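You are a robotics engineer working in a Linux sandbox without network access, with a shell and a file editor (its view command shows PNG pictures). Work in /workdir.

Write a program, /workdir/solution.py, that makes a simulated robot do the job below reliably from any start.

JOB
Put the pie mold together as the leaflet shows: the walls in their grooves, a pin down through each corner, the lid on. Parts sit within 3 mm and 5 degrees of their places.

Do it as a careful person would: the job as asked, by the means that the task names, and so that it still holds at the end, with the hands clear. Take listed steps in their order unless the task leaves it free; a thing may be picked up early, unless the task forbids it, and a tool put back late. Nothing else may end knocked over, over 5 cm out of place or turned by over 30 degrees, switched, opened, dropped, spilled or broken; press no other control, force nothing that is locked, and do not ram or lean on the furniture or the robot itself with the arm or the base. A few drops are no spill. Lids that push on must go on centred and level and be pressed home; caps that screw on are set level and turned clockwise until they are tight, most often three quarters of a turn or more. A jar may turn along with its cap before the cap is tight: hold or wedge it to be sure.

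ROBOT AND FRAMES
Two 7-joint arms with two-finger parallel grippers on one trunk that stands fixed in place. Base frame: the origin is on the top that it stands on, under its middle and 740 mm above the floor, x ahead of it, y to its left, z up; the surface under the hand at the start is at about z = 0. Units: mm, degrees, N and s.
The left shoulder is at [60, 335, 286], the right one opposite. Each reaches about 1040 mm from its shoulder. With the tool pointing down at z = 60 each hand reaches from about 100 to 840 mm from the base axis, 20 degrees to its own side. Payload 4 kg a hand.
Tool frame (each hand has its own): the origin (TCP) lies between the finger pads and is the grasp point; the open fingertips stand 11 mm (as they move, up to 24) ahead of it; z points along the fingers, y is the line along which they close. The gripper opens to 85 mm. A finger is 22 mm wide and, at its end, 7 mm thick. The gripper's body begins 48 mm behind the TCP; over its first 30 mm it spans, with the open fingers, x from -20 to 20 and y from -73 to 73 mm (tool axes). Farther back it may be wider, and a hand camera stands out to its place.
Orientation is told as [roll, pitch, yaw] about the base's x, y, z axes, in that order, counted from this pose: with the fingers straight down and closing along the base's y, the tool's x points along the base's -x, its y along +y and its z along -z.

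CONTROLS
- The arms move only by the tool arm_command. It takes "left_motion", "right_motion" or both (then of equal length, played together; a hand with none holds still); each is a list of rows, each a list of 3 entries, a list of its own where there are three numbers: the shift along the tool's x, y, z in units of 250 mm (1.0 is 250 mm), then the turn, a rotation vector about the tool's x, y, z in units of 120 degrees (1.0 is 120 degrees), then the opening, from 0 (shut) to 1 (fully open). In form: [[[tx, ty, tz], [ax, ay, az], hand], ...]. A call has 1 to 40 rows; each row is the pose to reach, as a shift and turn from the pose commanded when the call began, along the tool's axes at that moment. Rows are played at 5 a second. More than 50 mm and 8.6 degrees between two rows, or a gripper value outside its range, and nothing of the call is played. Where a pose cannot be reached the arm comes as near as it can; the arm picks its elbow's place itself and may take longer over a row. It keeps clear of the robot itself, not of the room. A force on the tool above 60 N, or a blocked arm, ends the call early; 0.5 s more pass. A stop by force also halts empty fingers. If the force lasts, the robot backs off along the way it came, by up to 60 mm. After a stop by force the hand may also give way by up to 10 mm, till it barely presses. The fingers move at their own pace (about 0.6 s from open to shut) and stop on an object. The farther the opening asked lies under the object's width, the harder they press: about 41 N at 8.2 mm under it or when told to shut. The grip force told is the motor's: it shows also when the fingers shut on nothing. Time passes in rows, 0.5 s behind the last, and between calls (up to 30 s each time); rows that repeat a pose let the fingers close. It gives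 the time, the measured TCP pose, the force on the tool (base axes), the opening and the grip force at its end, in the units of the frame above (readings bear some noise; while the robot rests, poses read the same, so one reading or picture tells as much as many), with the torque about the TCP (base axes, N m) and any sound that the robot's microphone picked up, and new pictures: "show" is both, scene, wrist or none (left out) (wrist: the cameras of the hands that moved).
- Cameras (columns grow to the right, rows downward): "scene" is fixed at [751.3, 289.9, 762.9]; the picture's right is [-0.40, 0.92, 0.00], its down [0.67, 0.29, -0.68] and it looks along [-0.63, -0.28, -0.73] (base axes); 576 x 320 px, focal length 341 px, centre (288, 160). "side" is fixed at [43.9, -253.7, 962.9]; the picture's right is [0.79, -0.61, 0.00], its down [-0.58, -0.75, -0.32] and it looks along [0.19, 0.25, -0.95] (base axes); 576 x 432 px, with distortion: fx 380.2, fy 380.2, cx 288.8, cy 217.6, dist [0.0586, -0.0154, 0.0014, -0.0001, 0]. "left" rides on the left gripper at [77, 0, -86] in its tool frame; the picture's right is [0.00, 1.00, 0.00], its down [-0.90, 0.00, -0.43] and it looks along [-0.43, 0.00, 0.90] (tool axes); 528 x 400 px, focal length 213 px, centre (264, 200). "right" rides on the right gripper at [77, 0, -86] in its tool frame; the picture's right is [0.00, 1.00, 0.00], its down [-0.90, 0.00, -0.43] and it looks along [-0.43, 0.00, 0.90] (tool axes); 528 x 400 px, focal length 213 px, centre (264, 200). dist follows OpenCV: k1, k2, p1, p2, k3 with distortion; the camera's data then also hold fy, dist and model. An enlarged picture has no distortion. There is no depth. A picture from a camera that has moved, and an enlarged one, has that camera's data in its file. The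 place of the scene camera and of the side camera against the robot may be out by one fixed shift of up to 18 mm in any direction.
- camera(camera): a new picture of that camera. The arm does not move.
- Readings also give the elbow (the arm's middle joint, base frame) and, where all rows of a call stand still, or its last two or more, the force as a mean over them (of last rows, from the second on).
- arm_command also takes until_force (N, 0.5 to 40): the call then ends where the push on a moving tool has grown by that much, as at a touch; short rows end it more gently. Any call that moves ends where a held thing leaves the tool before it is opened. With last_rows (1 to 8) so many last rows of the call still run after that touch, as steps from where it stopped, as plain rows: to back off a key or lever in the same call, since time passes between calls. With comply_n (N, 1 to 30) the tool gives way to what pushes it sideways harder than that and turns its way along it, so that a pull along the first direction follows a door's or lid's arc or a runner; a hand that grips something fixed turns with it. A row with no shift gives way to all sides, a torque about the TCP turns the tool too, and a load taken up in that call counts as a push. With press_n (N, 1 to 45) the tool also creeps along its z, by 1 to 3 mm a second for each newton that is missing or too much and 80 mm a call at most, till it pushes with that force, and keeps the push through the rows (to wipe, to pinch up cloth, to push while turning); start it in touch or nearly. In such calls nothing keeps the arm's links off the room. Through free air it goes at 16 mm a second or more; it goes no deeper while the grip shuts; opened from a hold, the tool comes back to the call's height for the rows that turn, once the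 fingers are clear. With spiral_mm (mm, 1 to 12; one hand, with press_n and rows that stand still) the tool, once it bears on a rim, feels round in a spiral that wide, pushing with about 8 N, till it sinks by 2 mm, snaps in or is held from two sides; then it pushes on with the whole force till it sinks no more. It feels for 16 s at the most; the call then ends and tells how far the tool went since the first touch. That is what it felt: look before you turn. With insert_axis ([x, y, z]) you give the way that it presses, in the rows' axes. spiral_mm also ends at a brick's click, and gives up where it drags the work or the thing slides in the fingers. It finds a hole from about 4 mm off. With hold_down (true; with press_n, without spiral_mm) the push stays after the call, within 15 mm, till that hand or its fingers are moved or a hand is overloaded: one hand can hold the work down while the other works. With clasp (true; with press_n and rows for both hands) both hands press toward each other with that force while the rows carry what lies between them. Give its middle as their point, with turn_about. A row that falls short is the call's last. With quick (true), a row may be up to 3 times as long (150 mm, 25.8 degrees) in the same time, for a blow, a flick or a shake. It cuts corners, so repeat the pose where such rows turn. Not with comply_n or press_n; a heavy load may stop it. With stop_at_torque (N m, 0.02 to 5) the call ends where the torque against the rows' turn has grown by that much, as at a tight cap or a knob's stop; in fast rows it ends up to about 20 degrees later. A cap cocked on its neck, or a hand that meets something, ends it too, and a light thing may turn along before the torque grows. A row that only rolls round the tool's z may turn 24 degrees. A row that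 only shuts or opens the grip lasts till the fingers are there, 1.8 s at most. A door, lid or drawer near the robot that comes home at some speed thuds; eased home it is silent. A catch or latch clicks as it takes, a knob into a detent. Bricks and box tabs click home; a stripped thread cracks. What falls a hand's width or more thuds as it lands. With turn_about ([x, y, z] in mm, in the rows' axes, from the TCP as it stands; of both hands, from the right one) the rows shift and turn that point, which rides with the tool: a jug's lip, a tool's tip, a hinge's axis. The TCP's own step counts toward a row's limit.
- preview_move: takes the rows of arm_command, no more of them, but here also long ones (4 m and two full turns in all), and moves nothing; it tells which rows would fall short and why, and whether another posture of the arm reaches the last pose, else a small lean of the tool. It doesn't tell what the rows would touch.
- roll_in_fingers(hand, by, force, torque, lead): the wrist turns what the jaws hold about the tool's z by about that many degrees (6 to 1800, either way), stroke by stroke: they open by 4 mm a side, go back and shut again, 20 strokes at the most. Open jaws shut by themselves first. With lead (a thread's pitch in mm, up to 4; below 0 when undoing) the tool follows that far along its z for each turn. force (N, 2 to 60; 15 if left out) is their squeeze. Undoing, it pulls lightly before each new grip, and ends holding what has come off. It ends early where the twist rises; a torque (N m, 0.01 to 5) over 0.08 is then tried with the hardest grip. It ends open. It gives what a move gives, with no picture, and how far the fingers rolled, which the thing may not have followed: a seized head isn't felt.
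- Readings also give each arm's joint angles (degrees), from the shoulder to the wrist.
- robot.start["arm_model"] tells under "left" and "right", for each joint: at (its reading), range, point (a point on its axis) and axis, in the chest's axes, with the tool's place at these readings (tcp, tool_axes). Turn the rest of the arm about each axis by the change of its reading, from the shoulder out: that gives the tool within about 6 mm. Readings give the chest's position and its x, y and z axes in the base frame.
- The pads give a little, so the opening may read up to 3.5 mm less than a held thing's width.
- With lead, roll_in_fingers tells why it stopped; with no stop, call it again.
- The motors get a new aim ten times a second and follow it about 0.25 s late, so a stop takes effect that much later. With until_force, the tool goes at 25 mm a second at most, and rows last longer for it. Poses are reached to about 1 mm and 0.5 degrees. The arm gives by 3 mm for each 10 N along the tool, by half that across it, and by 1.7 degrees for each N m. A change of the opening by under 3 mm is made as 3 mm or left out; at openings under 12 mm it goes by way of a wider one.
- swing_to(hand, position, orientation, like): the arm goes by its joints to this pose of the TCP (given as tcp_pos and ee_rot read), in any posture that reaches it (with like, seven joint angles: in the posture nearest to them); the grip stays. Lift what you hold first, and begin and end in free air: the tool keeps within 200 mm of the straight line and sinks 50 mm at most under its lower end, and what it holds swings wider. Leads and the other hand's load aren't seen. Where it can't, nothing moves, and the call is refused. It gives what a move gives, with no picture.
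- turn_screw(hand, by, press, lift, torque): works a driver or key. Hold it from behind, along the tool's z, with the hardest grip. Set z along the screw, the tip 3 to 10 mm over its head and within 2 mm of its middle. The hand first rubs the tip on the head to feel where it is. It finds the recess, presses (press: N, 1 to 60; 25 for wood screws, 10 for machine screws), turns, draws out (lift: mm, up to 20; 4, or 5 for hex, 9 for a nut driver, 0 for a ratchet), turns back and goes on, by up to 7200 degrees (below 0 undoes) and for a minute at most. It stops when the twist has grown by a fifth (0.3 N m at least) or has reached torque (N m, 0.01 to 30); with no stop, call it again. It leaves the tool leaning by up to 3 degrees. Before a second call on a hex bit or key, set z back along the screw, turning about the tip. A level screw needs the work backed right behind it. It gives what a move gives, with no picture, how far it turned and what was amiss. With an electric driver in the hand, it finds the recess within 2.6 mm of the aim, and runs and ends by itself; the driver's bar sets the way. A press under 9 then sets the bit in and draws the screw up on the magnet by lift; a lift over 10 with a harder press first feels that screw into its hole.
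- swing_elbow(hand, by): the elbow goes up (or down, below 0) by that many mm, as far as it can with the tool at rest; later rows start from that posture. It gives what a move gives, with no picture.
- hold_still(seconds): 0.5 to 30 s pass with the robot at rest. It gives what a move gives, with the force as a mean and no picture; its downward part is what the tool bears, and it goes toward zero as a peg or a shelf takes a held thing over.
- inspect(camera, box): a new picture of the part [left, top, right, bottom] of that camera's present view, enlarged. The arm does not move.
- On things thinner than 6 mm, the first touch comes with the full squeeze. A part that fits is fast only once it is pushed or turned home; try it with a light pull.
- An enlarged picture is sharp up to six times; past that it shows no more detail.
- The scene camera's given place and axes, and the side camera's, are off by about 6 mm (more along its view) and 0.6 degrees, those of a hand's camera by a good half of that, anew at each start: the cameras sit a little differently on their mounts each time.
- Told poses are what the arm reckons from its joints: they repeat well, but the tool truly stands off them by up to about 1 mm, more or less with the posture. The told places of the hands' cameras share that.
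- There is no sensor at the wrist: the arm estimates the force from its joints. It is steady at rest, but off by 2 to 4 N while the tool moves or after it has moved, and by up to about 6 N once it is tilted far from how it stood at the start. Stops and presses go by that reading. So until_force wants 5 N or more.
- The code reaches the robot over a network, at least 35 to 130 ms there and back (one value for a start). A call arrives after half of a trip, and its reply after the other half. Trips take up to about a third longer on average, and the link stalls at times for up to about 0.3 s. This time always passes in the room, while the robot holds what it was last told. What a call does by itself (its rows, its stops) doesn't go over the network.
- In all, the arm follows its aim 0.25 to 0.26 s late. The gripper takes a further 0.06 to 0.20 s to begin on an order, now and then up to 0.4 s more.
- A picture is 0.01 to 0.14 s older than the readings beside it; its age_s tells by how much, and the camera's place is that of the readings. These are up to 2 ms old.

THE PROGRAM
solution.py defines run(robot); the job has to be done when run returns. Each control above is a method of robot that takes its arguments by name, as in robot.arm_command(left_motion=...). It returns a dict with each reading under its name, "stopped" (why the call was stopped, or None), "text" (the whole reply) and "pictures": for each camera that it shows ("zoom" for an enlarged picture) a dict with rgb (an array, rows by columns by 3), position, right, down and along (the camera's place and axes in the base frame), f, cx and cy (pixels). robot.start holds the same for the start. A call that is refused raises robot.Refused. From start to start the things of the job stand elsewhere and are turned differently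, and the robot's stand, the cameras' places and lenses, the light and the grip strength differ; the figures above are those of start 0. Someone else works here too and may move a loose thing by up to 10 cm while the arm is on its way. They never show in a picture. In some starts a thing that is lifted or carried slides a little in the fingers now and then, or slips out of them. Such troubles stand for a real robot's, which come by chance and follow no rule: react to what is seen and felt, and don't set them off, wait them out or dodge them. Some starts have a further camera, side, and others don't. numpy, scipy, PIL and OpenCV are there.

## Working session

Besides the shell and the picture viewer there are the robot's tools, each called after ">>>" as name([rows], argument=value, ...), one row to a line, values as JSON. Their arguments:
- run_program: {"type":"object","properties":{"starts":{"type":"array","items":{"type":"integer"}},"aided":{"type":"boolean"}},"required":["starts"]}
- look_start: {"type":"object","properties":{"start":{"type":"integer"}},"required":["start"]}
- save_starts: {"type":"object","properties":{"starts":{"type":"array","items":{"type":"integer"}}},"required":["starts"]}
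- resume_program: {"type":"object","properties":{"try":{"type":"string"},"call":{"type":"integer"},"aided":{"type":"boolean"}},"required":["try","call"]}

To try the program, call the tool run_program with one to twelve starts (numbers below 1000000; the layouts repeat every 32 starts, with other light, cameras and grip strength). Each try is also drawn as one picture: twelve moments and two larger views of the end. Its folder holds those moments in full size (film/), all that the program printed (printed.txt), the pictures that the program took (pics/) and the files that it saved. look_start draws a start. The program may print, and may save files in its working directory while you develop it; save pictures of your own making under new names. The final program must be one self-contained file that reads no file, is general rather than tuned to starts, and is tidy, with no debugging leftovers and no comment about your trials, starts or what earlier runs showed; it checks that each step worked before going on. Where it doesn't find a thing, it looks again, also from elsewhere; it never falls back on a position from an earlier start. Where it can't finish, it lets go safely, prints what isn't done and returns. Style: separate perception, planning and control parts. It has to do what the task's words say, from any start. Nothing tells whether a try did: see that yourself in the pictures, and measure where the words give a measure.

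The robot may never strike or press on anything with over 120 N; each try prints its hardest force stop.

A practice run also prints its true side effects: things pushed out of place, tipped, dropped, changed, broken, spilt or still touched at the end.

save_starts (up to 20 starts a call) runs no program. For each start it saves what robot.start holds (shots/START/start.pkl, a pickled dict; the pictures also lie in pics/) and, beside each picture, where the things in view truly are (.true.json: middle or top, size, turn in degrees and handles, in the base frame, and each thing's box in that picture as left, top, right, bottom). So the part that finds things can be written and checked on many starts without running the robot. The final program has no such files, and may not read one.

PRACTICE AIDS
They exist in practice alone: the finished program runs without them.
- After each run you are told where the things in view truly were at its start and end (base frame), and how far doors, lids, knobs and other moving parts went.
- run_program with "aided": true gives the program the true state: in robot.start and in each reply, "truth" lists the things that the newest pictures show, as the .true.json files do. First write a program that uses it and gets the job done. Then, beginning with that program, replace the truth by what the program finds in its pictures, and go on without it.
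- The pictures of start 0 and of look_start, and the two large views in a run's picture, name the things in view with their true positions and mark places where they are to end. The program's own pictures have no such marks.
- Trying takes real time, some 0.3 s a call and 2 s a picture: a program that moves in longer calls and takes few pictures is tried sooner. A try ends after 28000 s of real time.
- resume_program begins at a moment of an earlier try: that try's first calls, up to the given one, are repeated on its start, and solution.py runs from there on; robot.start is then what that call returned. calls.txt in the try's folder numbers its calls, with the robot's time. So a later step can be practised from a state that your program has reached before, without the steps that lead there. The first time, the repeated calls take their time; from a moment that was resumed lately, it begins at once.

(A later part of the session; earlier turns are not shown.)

>>> run_program(starts=[141,142,143,144,145,146,147,148,149,150], aided=true)

```text
start 141: the program ran to its end; ended at 3788 s after 2480 calls; force stops 0; side effects: none; picture: runs/031_start141/film.png
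truly, at the start (base frame, mm): pie mold base middle [209.0, 39.0, 4.0], turned -89.0 degrees; long mold wall middle [245.0, 254.0, 41.0], turned 0.0 degrees; short mold wall middle [63.0, -212.0, 33.0], turned -102.0 degrees; long mold wall middle [272.0, 396.0, 33.0], turned 13.0 degrees; short mold wall middle [228.0, -232.0, 41.0], turned -71.0 degrees; corner pin middle [176.0, 191.0, 42.0], turned -90.0 degrees; corner pin middle [241.0, 191.0, 42.0], turned -90.0 degrees; corner pin middle [161.0, -129.0, 42.0], turned -90.0 degrees; corner pin middle [226.0, -129.0, 42.0], turned -90.0 degrees; pie mold lid middle [307.0, -205.0, 24.0], turned -90.0 degrees; leaflet middle [490.0, 41.0, 133.0], turned -86.0 degrees; sweet bun middle [807.0, 59.0, 286.0]; chocolate cookie middle [794.0, 79.0, 119.0], turned -96.0 degrees; sweet bun middle [822.0, -67.0, 284.0]; cherry cookie middle [800.0, -11.0, 119.0], turned -78.0 degrees; chip cookie middle [807.0, -100.0, 119.0], turned -83.0 degrees
truly, at the end (base frame, mm): pie mold base middle [206.0, 38.0, 4.0], turned -88.0 degrees; long mold wall middle [165.0, 37.0, 37.0], turned -89.0 degrees; short mold wall middle [310.0, 51.0, 33.0], turned -90.0 degrees; long mold wall middle [211.0, -85.0, 33.0], turned 1.0 degrees; short mold wall middle [401.0, -199.0, 12.0], turned -68.0 degrees; corner pin middle [334.0, -35.0, 7.0], turned -39.0 degrees; corner pin middle [240.0, 191.0, 42.0], turned -45.0 degrees; corner pin middle [202.0, -169.0, 42.0], turned -111.0 degrees; corner pin middle [434.0, -234.0, 12.0], turned 123.0 degrees; pie mold lid middle [295.0, -324.0, 24.0], turned -120.0 degrees; mold parts board middle [255.0, -265.0, 17.0], turned -110.0 degrees; leaflet middle [510.0, 48.0, 133.0],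 turned -85.0 degrees; mold parts board middle [245.0, 260.0, 17.0], turned -90.0 degrees
DROP short [139. -39. 170.]
setback: the left arm was stopped: the held thing left the tool
DROP pin [179. 195. 118.]
setback: the right arm was stopped: the held thing left the tool
DROP pin [166. 135. 180.]
setback: the right arm was stopped: the held thing left the tool
setback: a corner pin is not where it seemed
a long wall does not sit in its place
a long wall does not sit in its place
a short wall does not sit in its place
a short wall does not sit in its place
a corner pin does not sit in its place
a corner pin does not sit in its place
a long wall does not sit in its place
setback: a part of the mold has gone from its place
setback: a corner pin does not go into a socket
setback: a long wall does not go in
setback: the fingers missed a short wall
setback: a short wall has moved
setback: no short wall is in sight
setback: a short wall is not where it seemed
setback: no short wall is in sight
DROP long [210. -86. 169.]
setback: the right arm was stopped: the held thing left the tool
not in place: long wall, long wall, short wall, short wall, corner pin, corner pin, corner pin, corner pin, lid

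start 142: the program ran to its end; ended at 3644 s after 2364 calls; force stops 0; side effects: none; picture: runs/031_start142/film.png
truly, at the start (base frame, mm): pie mold base middle [192.0, 123.0, 4.0], turned -105.0 degrees; long mold wall middle [321.0, 259.0, 41.0], turned 83.0 degrees; short mold wall middle [231.0, -159.0, 41.0], turned -80.0 degrees; long mold wall middle [342.0, 452.0, 33.0], turned -27.0 degrees; short mold wall middle [141.0, -151.0, 41.0], turned 0.0 degrees; corner pin middle [167.0, 297.0, 42.0], turned -97.0 degrees; corner pin middle [231.0, 290.0, 42.0], turned -97.0 degrees; corner pin middle [161.0, -29.0, 42.0], turned -90.0 degrees; corner pin middle [226.0, -29.0, 42.0], turned -90.0 degrees; pie mold lid middle [307.0, -105.0, 24.0], turned -90.0 degrees; leaflet middle [495.0, 121.0, 133.0], turned -97.0 degrees; sweet bun middle [807.0, 159.0, 286.0]; mold parts board middle [245.0, -100.0, 17.0], turned -90.0 degrees; chocolate cookie middle [794.0, 179.0, 119.0], turned -96.0 degrees; sweet bun middle [822.0, 33.0, 284.0]; cherry cookie middle [800.0, 89.0, 119.0], turned -78.0 degrees
truly, at the end (base frame, mm): pie mold base middle [192.0, 123.0, 4.0], turned -104.0 degrees; long mold wall middle [231.0, 113.0, 37.0], turned 76.0 degrees; short mold wall middle [359.0, 102.0, 7.0], turned 88.0 degrees; long mold wall middle [152.0, 133.0, 37.0], turned -104.0 degrees; short mold wall middle [309.0, -70.0, 41.0], turned 90.0 degrees; corner pin middle [231.0, 288.0, 42.0], turned -103.0 degrees; corner pin middle [166.0, 297.0, 42.0], turned -101.0 degrees; corner pin middle [159.0, -31.0, 42.0], turned -92.0 degrees; corner pin middle [225.0, -31.0, 42.0], turned -90.0 degrees; pie mold lid middle [331.0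, -189.0, 24.0], turned -135.0 degrees; mold parts board middle [244.0, -100.0, 17.0], turned -90.0 degrees; leaflet middle [495.0, 121.0, 133.0], turned -97.0 degrees; mold parts board middle [243.0, 358.0, 17.0], turned -97.0 degrees
DROP long [334. 431. 170.]
setback: the left arm was stopped: the held thing left the tool
DROP lid [ 307. -106.   78.]
setback: the right arm was stopped: the held thing left the tool
DROP lid [191. 123. 150.]
setback: the left arm was stopped: the held thing left the tool
setback: a lid is not where it seemed
setback: the fingers missed a long wall
setback: the fingers missed a long wall
setback: the fingers missed a long wall
setback: the fingers missed a long wall
setback: the fingers missed a long wall
DROP long [288.  50.  60.]
setback: the left arm was stopped: the held thing left the tool
setback: a long wall does not go in
not in place: short wall, short wall, corner pin, corner pin, corner pin, corner pin, lid

start 143: the program ran to its end; ended at 3236 s after 2116 calls; force stops 0; side effects: none; picture: runs/031_start143/film.png
truly, at the start (base frame, mm): pie mold base middle [212.0, 137.0, 4.0], turned -83.0 degrees; long mold wall middle [245.0, 354.0, 41.0], turned 0.0 degrees; short mold wall middle [221.0, -242.0, 33.0], turned 26.0 degrees; long mold wall middle [245.0, 419.0, 41.0], turned 0.0 degrees; short mold wall middle [75.0, -238.0, 33.0], turned 24.0 degrees; corner pin middle [176.0, 291.0, 42.0], turned -90.0 degrees; corner pin middle [241.0, 291.0, 42.0], turned -90.0 degrees; corner pin middle [161.0, -29.0, 42.0], turned -90.0 degrees; corner pin middle [226.0, -29.0, 42.0], turned -90.0 degrees; pie mold lid middle [307.0, -105.0, 24.0], turned -90.0 degrees; leaflet middle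 [466.0, 33.0, 133.0], turned -89.0 degrees; sweet bun middle [807.0, 159.0, 286.0]; mold parts board middle [245.0, -100.0, 17.0], turned -90.0 degrees; chocolate cookie middle [794.0, 179.0, 119.0], turned -96.0 degrees; mold parts board middle [245.0, 360.0, 17.0], turned -90.0 degrees; cherry cookie middle [800.0, 89.0, 119.0], turned -78.0 degrees
truly, at the end (base frame, mm): pie mold base middle [212.0, 137.0, 4.0], turned -83.0 degrees; long mold wall middle [253.0, 142.0, 37.0], turned 98.0 degrees; short mold wall middle [222.0, 57.0, 37.0], turned 7.0 degrees; long mold wall middle [171.0, 132.0, 37.0], turned -83.0 degrees; short mold wall middle [201.0, 217.0, 37.0], turned -173.0 degrees; corner pin middle [157.0, 216.0, 54.0], turned 167.0 degrees; corner pin middle [246.0, 226.0, 54.0], turned -127.0 degrees; corner pin middle [178.0, 47.0, 54.0], turned -105.0 degrees; corner pin middle [267.0, 58.0, 54.0], turned -104.0 degrees; pie mold lid middle [211.0, 137.0, 79.0], turned -83.0 degrees; leaflet middle [466.0, 33.0, 133.0], turned -89.0 degrees; mold parts board middle [245.0, 371.0, 17.0], turned -90.0 degrees; mold parts board middle [245.0, -100.0, 17.0], turned -90.0 degrees
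setback: the fingers met something at a corner pin
DROP pin [257.  28. 182.]
setback: the left arm was stopped: the held thing left the tool
DROP pin [163. 212. 198.]
setback: the right arm was stopped: the held thing left the tool
DROP pin [244. 113. 136.]
setback: the left arm was stopped: the held thing left the tool
DROP pin [245. 283. 182.]
setback: the left arm was stopped: the held thing left the tool
setback: a long wall is not where it seemed
the pie mold is together

start 144: the program ran to its end; ended at 2707 s after 1911 calls; force stops 0; side effects: none; picture: runs/031_start144/film.png
truly, at the start (base frame, mm): pie mold base middle [232.0, 76.0, 4.0], turned -92.0 degrees; long mold wall middle [295.0, 304.0, 41.0], turned 0.0 degrees; short mold wall middle [133.0, -225.0, 33.0], turned 117.0 degrees; long mold wall middle [295.0, 369.0, 41.0], turned 0.0 degrees; short mold wall middle [282.0, -289.0, 33.0], turned -91.0 degrees; corner pin middle [226.0, 241.0, 42.0], turned -90.0 degrees; corner pin middle [291.0, 241.0, 42.0], turned -90.0 degrees; corner pin middle [211.0, -79.0, 42.0], turned -90.0 degrees; corner pin middle [276.0, -79.0, 42.0], turned -90.0 degrees; pie mold lid middle [357.0, -155.0, 24.0], turned -90.0 degrees; leaflet middle [547.0, 40.0, 133.0], turned -90.0 degrees; mold parts board middle [295.0, -150.0, 17.0], turned -90.0 degrees; mold parts board middle [295.0, 310.0, 17.0], turned -90.0 degrees; chip cookie middle [857.0, -50.0, 119.0], turned -83.0 degrees; chocolate cookie middle [844.0, 129.0, 119.0], turned -96.0 degrees; sweet bun middle [872.0, -17.0, 284.0]
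truly, at the end (base frame, mm): pie mold base middle [232.0, 76.0, 4.0], turned -92.0 degrees; long mold wall middle [192.0, 76.0, 37.0], turned -92.0 degrees; short mold wall middle [235.0, 156.0, 37.0], turned 179.0 degrees; long mold wall middle [273.0, 74.0, 37.0], turned 88.0 degrees; short mold wall middle [230.0, -5.0, 37.0], turned -1.0 degrees; corner pin middle [190.0, 161.0, 54.0], turned 88.0 degrees; corner pin middle [279.0, 159.0, 54.0], turned -93.0 degrees; corner pin middle [-30.0, 143.0, 7.0], turned -137.0 degrees; corner pin middle [274.0, -10.0, 54.0], turned -122.0 degrees; pie mold lid middle [357.0, -155.0, 24.0], turned -90.0 degrees; mold parts board middle [295.0, -150.0, 17.0], turned -90.0 degrees; leaflet middle [547.0, 40.0, 133.0], turned -90.0 degrees
DROP pin [287. 188. 182.]
setback: the left arm was stopped: the held thing left the tool
DROP pin [202. -59. 182.]
setback: the left arm was stopped: the held thing left the tool
DROP pin [184.  -8. 196.]
setback: the left arm was stopped: the held thing left the tool
setback: the left arm finds no route
setback: the fingers missed a corner pin
setback: the left arm finds no route
setback: the left arm finds no route
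setback: the left arm finds no route
setback: the right arm finds no route
setback: the left arm finds no route
setback: the left arm finds no route
setback: the right arm finds no route
setback: the left arm finds no route
setback: the left arm finds no route
setback: the left arm finds no route
setback: the left arm finds no route
setback: the left arm finds no route
setback: the left arm finds no route
setback: the right arm finds no route
not in place: corner pin, lid

start 145: the program ran to its end; ended at 1622 s after 1095 calls; force stops 0; side effects: none; picture: runs/031_start145/film.png
truly, at the start (base frame, mm): pie mold base middle [265.0, 65.0, 4.0], turned -75.0 degrees; long mold wall middle [275.0, 292.0, 41.0], turned 179.0 degrees; short mold wall middle [149.0, -201.0, 10.0], turned -27.0 degrees; long mold wall middle [351.0, 461.0, 12.0], turned -42.0 degrees; short mold wall middle [193.0, -307.0, 7.0], turned -6.0 degrees; corner pin middle [226.0, 240.0, 42.0], turned -90.0 degrees; corner pin middle [291.0, 241.0, 42.0], turned -90.0 degrees; corner pin middle [211.0, -79.0, 42.0], turned -90.0 degrees; corner pin middle [276.0, -79.0, 42.0], turned -90.0 degrees; pie mold lid middle [347.0, -142.0, 24.0], turned 88.0 degrees; leaflet middle [548.0, 18.0, 133.0], turned -96.0 degrees; mold parts board middle [295.0, 310.0, 17.0], turned -90.0 degrees; mold parts board middle [295.0, -150.0, 17.0], turned -90.0 degrees; sweet bun middle [857.0, 109.0, 286.0]; chocolate cookie middle [844.0, 129.0, 119.0], turned -96.0 degrees
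truly, at the end (base frame, mm): pie mold base middle [265.0, 65.0, 4.0], turned -75.0 degrees; long mold wall middle [304.0, 77.0, 37.0], turned 106.0 degrees; short mold wall middle [286.0, -12.0, 37.0], turned 15.0 degrees; long mold wall middle [225.0, 55.0, 37.0], turned -74.0 degrees; short mold wall middle [243.0, 144.0, 37.0], turned -165.0 degrees; corner pin middle [199.0, 136.0, 54.0], turned -105.0 degrees; corner pin middle [285.0, 159.0, 54.0], turned -74.0 degrees; corner pin middle [330.0, -4.0, 54.0], turned -121.0 degrees; corner pin middle [243.0, -28.0, 54.0], turned -97.0 degrees; pie mold lid middle [265.0, 65.0, 79.0], turned 105.0 degrees; leaflet middle [548.0, 18.0, 133.0], turned -96.0 degrees; mold parts board middle [295.0, -150.0, 17.0], turned -90.0 degrees; mold parts board middle [295.0, 310.0, 17.0], turned -90.0 degrees
DROP pin [222. -61. 180.]
setback: the right arm was stopped: the held thing left the tool
DROP pin [242. -63. 182.]
setback: the left arm was stopped: the held thing left the tool
DROP lid [265.  65. 148.]
setback: the right arm was stopped: the held thing left the tool
DROP lid [265.  67. 149.]
setback: the left arm was stopped: the held thing left the tool
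the pie mold is together

start 146: the program ran to its end; ended at 1247 s after 884 calls; force stops 0; side effects: none; picture: runs/031_start146/film.png
truly, at the start (base frame, mm): pie mold base middle [482.0, 58.0, 4.0], turned -170.0 degrees; long mold wall middle [582.0, 39.0, 33.0], turned -93.0 degrees; short mold wall middle [131.0, 173.0, 33.0], turned 152.0 degrees; long mold wall middle [801.0, -33.0, 41.0], turned -168.0 degrees; short mold wall middle [209.0, 58.0, 41.0], turned -90.0 degrees; corner pin middle [672.0, 105.0, 42.0], turned 179.0 degrees; corner pin middle [671.0, 41.0, 42.0], turned 179.0 degrees; corner pin middle [321.0, 89.0, 42.0], turned 180.0 degrees; corner pin middle [321.0, 24.0, 42.0], turned 180.0 degrees; pie mold lid middle [245.0, -57.0, 24.0], turned 180.0 degrees; leaflet middle [498.0, -246.0, 133.0], turned 172.0 degrees; mold parts board middle [250.0, 5.0, 17.0], turned 180.0 degrees; mold parts board middle [740.0, 35.0, 17.0], turned 179.0 degrees
truly, at the end (base frame, mm): pie mold base middle [481.0, 58.0, 4.0], turned -170.0 degrees; long mold wall middle [475.0, 99.0, 37.0], turned -171.0 degrees; short mold wall middle [561.0, 72.0, 37.0], turned 99.0 degrees; long mold wall middle [488.0, 18.0, 37.0], turned 10.0 degrees; short mold wall middle [401.0, 45.0, 37.0], turned -81.0 degrees; corner pin middle [558.0, 117.0, 54.0], turned 158.0 degrees; corner pin middle [573.0, 29.0, 54.0], turned -141.0 degrees; corner pin middle [390.0, 89.0, 54.0], turned -169.0 degrees; corner pin middle [405.0, 0.0, 54.0], turned 160.0 degrees; pie mold lid middle [482.0, 57.0, 79.0], turned -170.0 degrees; mold parts board middle [250.0, 5.0, 17.0], turned 180.0 degrees; leaflet middle [498.0, -246.0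, 133.0], turned 172.0 degrees; mold parts board middle [740.0, 35.0, 17.0], turned 179.0 degrees
setback: a long wall is not where it seemed
DROP pin [644. 110. 183.]
setback: the left arm was stopped: the held thing left the tool
the pie mold is together

start 147: the program ran to its end; ended at 2637 s after 1740 calls; force stops 0; side effects: none; picture: runs/031_start147/film.png
truly, at the start (base frame, mm): pie mold base middle [262.0, 14.0, 4.0], turned -89.0 degrees; long mold wall middle [377.0, 181.0, 41.0], turned 92.0 degrees; short mold wall middle [330.0, -278.0, 41.0], turned 80.0 degrees; long mold wall middle [307.0, 408.0, 12.0], turned 19.0 degrees; short mold wall middle [258.0, -343.0, 7.0], turned 24.0 degrees; corner pin middle [226.0, 190.0, 42.0], turned -90.0 degrees; corner pin middle [291.0, 191.0, 42.0], turned -90.0 degrees; corner pin middle [211.0, -129.0, 42.0], turned -90.0 degrees; corner pin middle [276.0, -129.0, 42.0], turned -90.0 degrees; pie mold lid middle [374.0, -58.0, 21.0], turned -90.0 degrees; leaflet middle [548.0, -44.0, 133.0], turned -83.0 degrees; chocolate cookie middle [844.0, 79.0, 119.0], turned -96.0 degrees; mold parts board middle [295.0, -200.0, 17.0], turned -90.0 degrees; cherry cookie middle [850.0, -11.0, 119.0], turned -78.0 degrees; mold parts board middle [295.0, 260.0, 17.0], turned -90.0 degrees; chip cookie middle [857.0, -100.0, 119.0], turned -83.0 degrees
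truly, at the end (base frame, mm): pie mold base middle [261.0, 19.0, 4.0], turned -91.0 degrees; long mold wall middle [301.0, 18.0, 37.0], turned 89.0 degrees; short mold wall middle [262.0, 100.0, 37.0], turned 179.0 degrees; long mold wall middle [221.0, 20.0, 37.0], turned -91.0 degrees; short mold wall middle [260.0, -62.0, 37.0], turned -1.0 degrees; corner pin middle [218.0, 105.0, 54.0], turned -61.0 degrees; corner pin middle [306.0, 103.0, 54.0], turned -61.0 degrees; corner pin middle [215.0, -66.0, 54.0], turned -90.0 degrees; corner pin middle [305.0, -67.0, 54.0], turned -75.0 degrees; pie mold lid middle [260.0, 18.0, 79.0], turned -91.0 degrees; mold parts board middle [295.0, -200.0, 17.0], turned -90.0 degrees; leaflet middle [548.0, -44.0, 133.0], turned -83.0 degrees; mold parts board middle [295.0, 260.0, 17.0], turned -90.0 degrees
DROP pin [ 288. -112.  182.]
setback: the right arm was stopped: the held thing left the tool
DROP pin [296. -89. 181.]
setback: the left arm was stopped: the held thing left the tool
DROP pin [309. -72. 198.]
setback: the left arm was stopped: the held thing left the tool
a short wall does not sit in its place
setback: the fingers missed a short wall
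setback: the fingers missed a short wall
DROP pin [282. -90. 135.]
setback: the left arm was stopped: the held thing left the tool
setback: the fingers missed a corner pin
setback: the left arm was stopped: stopped in row 4 (left hand): the held thing left the tool; the commanded pose is now the measured one
the pie mold is together

start 148: the program ran to its end; ended at 3888 s after 2525 calls; force stops 1, the hardest at 84 N; side effects: none; picture: runs/031_start148/film.png
truly, at the start (base frame, mm): pie mold base middle [252.0, 100.0, 4.0], turned -87.0 degrees; long mold wall middle [385.0, 249.0, 41.0], turned 89.0 degrees; short mold wall middle [195.0, -283.0, 33.0], turned 177.0 degrees; long mold wall middle [295.0, 369.0, 41.0], turned 0.0 degrees; short mold wall middle [113.0, -166.0, 33.0], turned 97.0 degrees; corner pin middle [226.0, 240.0, 42.0], turned -90.0 degrees; corner pin middle [291.0, 241.0, 42.0], turned -90.0 degrees; corner pin middle [211.0, -79.0, 42.0], turned -90.0 degrees; corner pin middle [276.0, -79.0, 42.0], turned -90.0 degrees; pie mold lid middle [357.0, -155.0, 24.0], turned -90.0 degrees; leaflet middle [528.0, 55.0, 133.0], turned -93.0 degrees; mold parts board middle [295.0, -150.0, 17.0], turned -90.0 degrees; mold parts board middle [295.0, 310.0, 17.0], turned -90.0 degrees; sweet bun middle [857.0, 109.0, 286.0]
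truly, at the end (base frame, mm): pie mold base middle [252.0, 100.0, 4.0], turned -87.0 degrees; long mold wall middle [211.0, 98.0, 37.0], turned -87.0 degrees; short mold wall middle [130.0, 91.0, 33.0], turned 90.0 degrees; long mold wall middle [293.0, 101.0, 37.0], turned 93.0 degrees; short mold wall middle [138.0, -87.0, 8.0], turned -1.0 degrees; corner pin middle [182.0, -105.0, 7.0], turned 1.0 degrees; corner pin middle [93.0, -104.0, 7.0], turned 0.0 degrees; corner pin middle [277.0, -80.0, 42.0], turned 33.0 degrees; corner pin middle [211.0, -81.0, 42.0], turned 136.0 degrees; pie mold lid middle [358.0, -155.0, 24.0], turned -90.0 degrees; leaflet middle [528.0, 55.0, 133.0], turned -93.0 degrees; mold parts board middle [295.0, -150.0, 17.0], turned -90.0 degrees; mold parts board middle [293.0, 312.0, 17.0], turned -91.0 degrees
DROP pin [304.  15. 198.]
setback: the left arm was stopped: the held thing left the tool
DROP pin [374.  -7. 136.]
setback: the right arm was stopped: the held thing left the tool
setback: the mold is not where it was
a long wall does not sit in its place
a long wall does not sit in its place
a short wall does not sit in its place
a short wall does not sit in its place
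a corner pin does not sit in its place
a corner pin does not sit in its place
a corner pin does not sit in its place
setback: the left arm was stopped: stopped in row 4 (left hand): the force on the tool passed its limit at 84 N (the readings are from after the stop); the commanded pose is now the measured one
setback: a short wall is not where it seemed
setback: a corner pin cannot be taken
setback: a corner pin cannot be taken
setback: the mold is not where it was
a long wall does not sit in its place
a long wall does not sit in its place
DROP long [368.  19. 202.]
setback: the right arm was stopped: the held thing left the tool
not in place: short wall, short wall, corner pin, corner pin, corner pin, corner pin, lid

start 149: the program ran to its end; ended at 1223 s after 853 calls; force stops 0; side effects: none; picture: runs/031_start149/film.png
truly, at the start (base frame, mm): pie mold base middle [195.0, 76.0, 4.0], turned -93.0 degrees; long mold wall middle [245.0, 304.0, 41.0], turned 0.0 degrees; short mold wall middle [96.0, -165.0, 7.0], turned -119.0 degrees; long mold wall middle [245.0, 369.0, 41.0], turned 0.0 degrees; short mold wall middle [190.0, -286.0, 33.0], turned -33.0 degrees; corner pin middle [176.0, 241.0, 42.0], turned -90.0 degrees; corner pin middle [241.0, 241.0, 42.0], turned -90.0 degrees; corner pin middle [161.0, -79.0, 42.0], turned -90.0 degrees; corner pin middle [226.0, -79.0, 42.0], turned -90.0 degrees; pie mold lid middle [307.0, -155.0, 24.0], turned -90.0 degrees; leaflet middle [494.0, 73.0, 133.0], turned -85.0 degrees; mold parts board middle [245.0, 310.0, 17.0], turned -90.0 degrees; sweet bun middle [807.0, 109.0, 286.0]; mold parts board middle [245.0, -150.0, 17.0], turned -90.0 degrees; chocolate cookie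 middle [794.0, 129.0, 119.0], turned -96.0 degrees; cherry cookie middle [800.0, 39.0, 119.0], turned -78.0 degrees
truly, at the end (base frame, mm): pie mold base middle [195.0, 76.0, 4.0], turned -93.0 degrees; long mold wall middle [235.0, 73.0, 37.0], turned 87.0 degrees; short mold wall middle [200.0, 157.0, 37.0], turned 177.0 degrees; long mold wall middle [154.0, 79.0, 37.0], turned -93.0 degrees; short mold wall middle [190.0, -5.0, 37.0], turned -3.0 degrees; corner pin middle [155.0, 164.0, 54.0], turned -95.0 degrees; corner pin middle [244.0, 158.0, 54.0], turned -21.0 degrees; corner pin middle [145.0, -6.0, 54.0], turned -93.0 degrees; corner pin middle [234.0, -12.0, 54.0], turned -94.0 degrees; pie mold lid middle [194.0, 76.0, 79.0], turned -93.0 degrees; mold parts board middle [245.0, -150.0, 17.0], turned -90.0 degrees; leaflet middle [494.0, 73.0, 133.0], turned -85.0 degrees; mold parts board middle [245.0, 310.0, 17.0], turned -90.0 degrees
DROP short [278. -54. 171.]
setback: the left arm was stopped: the held thing left the tool
DROP pin [243. 186. 179.]
setback: the right arm was stopped: the held thing left the tool
the pie mold is together

start 150: the program ran to its end; ended at 2889 s after 1958 calls; force stops 0; side effects: none; picture: runs/031_start150/film.png
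truly, at the start (base frame, mm): pie mold base middle [267.0, 79.0, 4.0], turned -75.0 degrees; long mold wall middle [295.0, 304.0, 41.0], turned 0.0 degrees; short mold wall middle [101.0, -187.0, 33.0], turned 47.0 degrees; long mold wall middle [301.0, 353.0, 41.0], turned 171.0 degrees; short mold wall middle [321.0, -283.0, 33.0], turned -176.0 degrees; corner pin middle [226.0, 241.0, 42.0], turned -90.0 degrees; corner pin middle [291.0, 241.0, 42.0], turned -90.0 degrees; corner pin middle [211.0, -79.0, 42.0], turned -90.0 degrees; corner pin middle [276.0, -79.0, 42.0], turned -90.0 degrees; pie mold lid middle [361.0, -202.0, 24.0], turned -7.0 degrees; leaflet middle [523.0, 87.0, 133.0], turned -88.0 degrees; mold parts board middle [295.0, -150.0, 17.0], turned -90.0 degrees; mold parts board middle [295.0, 310.0, 17.0], turned -90.0 degrees; sweet bun middle [857.0, 109.0, 286.0]
truly, at the end (base frame, mm): pie mold base middle [267.0, 78.0, 4.0], turned -75.0 degrees; long mold wall middle [228.0, 69.0, 37.0], turned -76.0 degrees; short mold wall middle [288.0, 1.0, 37.0], turned 15.0 degrees; long mold wall middle [307.0, 89.0, 37.0], turned 105.0 degrees; short mold wall middle [247.0, 157.0, 37.0], turned -166.0 degrees; corner pin middle [203.0, 150.0, 54.0], turned -154.0 degrees; corner pin middle [289.0, 172.0, 54.0], turned -121.0 degrees; corner pin middle [332.0, 8.0, 54.0], turned 29.0 degrees; corner pin middle [246.0, -15.0, 54.0], turned -43.0 degrees; pie mold lid middle [267.0, 79.0, 79.0], turned 104.0 degrees; leaflet middle [523.0, 87.0, 133.0], turned -88.0 degrees; mold parts board middle [295.0, -150.0, 17.0], turned -90.0 degrees; mold parts board middle [295.0, 310.0, 17.0], turned -90.0 degrees
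setback: the right arm was stopped: stopped in row 4 (right hand): the held thing left the tool; the commanded pose is now the measured one
setback: the right arm finds no route
DROP pin [294. 221. 182.]
setback: the left arm was stopped: the held thing left the tool
DROP pin [335.   5. 197.]
setback: the left arm was stopped: the held thing left the tool
DROP pin [272. -84. 118.]
setback: the left arm was stopped: the held thing left the tool
setback: a corner pin is not where it seemed
DROP pin [288. 170. 196.]
setback: the right arm was stopped: the held thing left the tool
the pie mold is together
```

```bash
cd /workdir; ls; ls dev; wc -l src/*; ls runs | tail -30
```

```text
dev
pics
runs
shots
solution.py
src
start0
L
P.pkl
S.pkl
a1.txt
a2.txt
all.py
bench.py
bench_base.pkl
bench_base.txt
bench_hard.pkl
bench_lid.pkl
bench_new.pkl
bench_new.txt
build.py
c1.py
c2.py
cases.pkl
common.py
d1.py
d2.py
d3.py
d4.py
dump.py
e.py
e1.py
ed.py
ex.py
f1.py
f2.py
f3.py
f4.py
f5.py
f6.py
g.py
l2.py
lay.py
lib.py
lint.py
m.png
m0.py
m1.png
m1.py
m2.py
mc_k.pkl
mc_lid.pkl
mc_long.pkl
mc_pin.pkl
mc_short.pkl
meas.py
mont.py
mounts.pkl
o_b0_0.png
o_b0_1.png
o_b0_2.png
o_b1_0.png
o_b1_1.png
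o_b1_2.png
o_b2_0.png
o_b2_1.png
o_b2_2.png
o_b3_0.png
o_b3_1.png
o_b3_2.png
o_b4_0.png
o_b4_1.png
o_b4_2.png
o_lid0_0.png
o_lid0_1.png
o_lid0_2.png
o_lid1_0.png
o_lid1_1.png
o_lid1_2.png
o_lid2_0.png
o_lid2_1.png
o_lid2_2.png
o_lid3_0.png
o_lid3_1.png
o_lid3_2.png
o_lw0_0.png
o_lw0_1.png
o_lw0_2.png
o_lw1_0.png
o_lw1_1.png
o_lw1_2.png
o_lw2_0.png
o_lw2_1.png
o_lw2_2.png
o_lw3_0.png
o_lw3_1.png
o_lw3_2.png
o_lw4_0.png
o_lw4_1.png
o_lw4_2.png
o_lw5_0.png
o_lw5_1.png
o_lw5_2.png
o_pin0_0.png
o_pin1_0.png
o_sw0_0.png
o_sw1_0.png
o_sw2_0.png
o_sw3_0.png
o_sw4_0.png
p1.py
p2.py
p3.py
p4.py
p5.py
p6.py
p7.py
pf.py
r_lw.png
r_sw.png
show.py
show2.py
slid.py
slips.py
src_023
src_025
src_026
src_028
src_030
src_031
t1.py
t_grasp.py
t_level.py
t_lid.py
t_mc.py
t_mc2.py
t_mc3.py
t_mcplot.py
t_pins.py
t_route.py
t_route2.py
t_search.py
v1.py
v2.py
v3.py
x_cal.py
x_cap.py
x_drag.py
x_drop.py
x_foot.py
x_move.py
x_pin.py
x_target.py
    10 src/00_head.py
   209 src/10_geometry.py
   125 src/20_parts.py
   244 src/30_vision.py
   412 src/40_search.py
   208 src/45_table.py
    63 src/50_arm.py
   347 src/55_plan.py
   284 src/60_control.py
   491 src/70_job.py
    80 src/90_dev.py
  2473 total
028_start130
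028_start131
028_start132
028_start133
028_start134
028_start135
029_start130
029_start133
029_start135
029_start140
030_start200
030_start201
030_start202
030_start203
030_start204
030_start205
030_start206
030_start207
030_start208
030_start209
031_start141
031_start142
031_start143
031_start144
031_start145
031_start146
031_start147
031_start148
031_start149
031_start150
```

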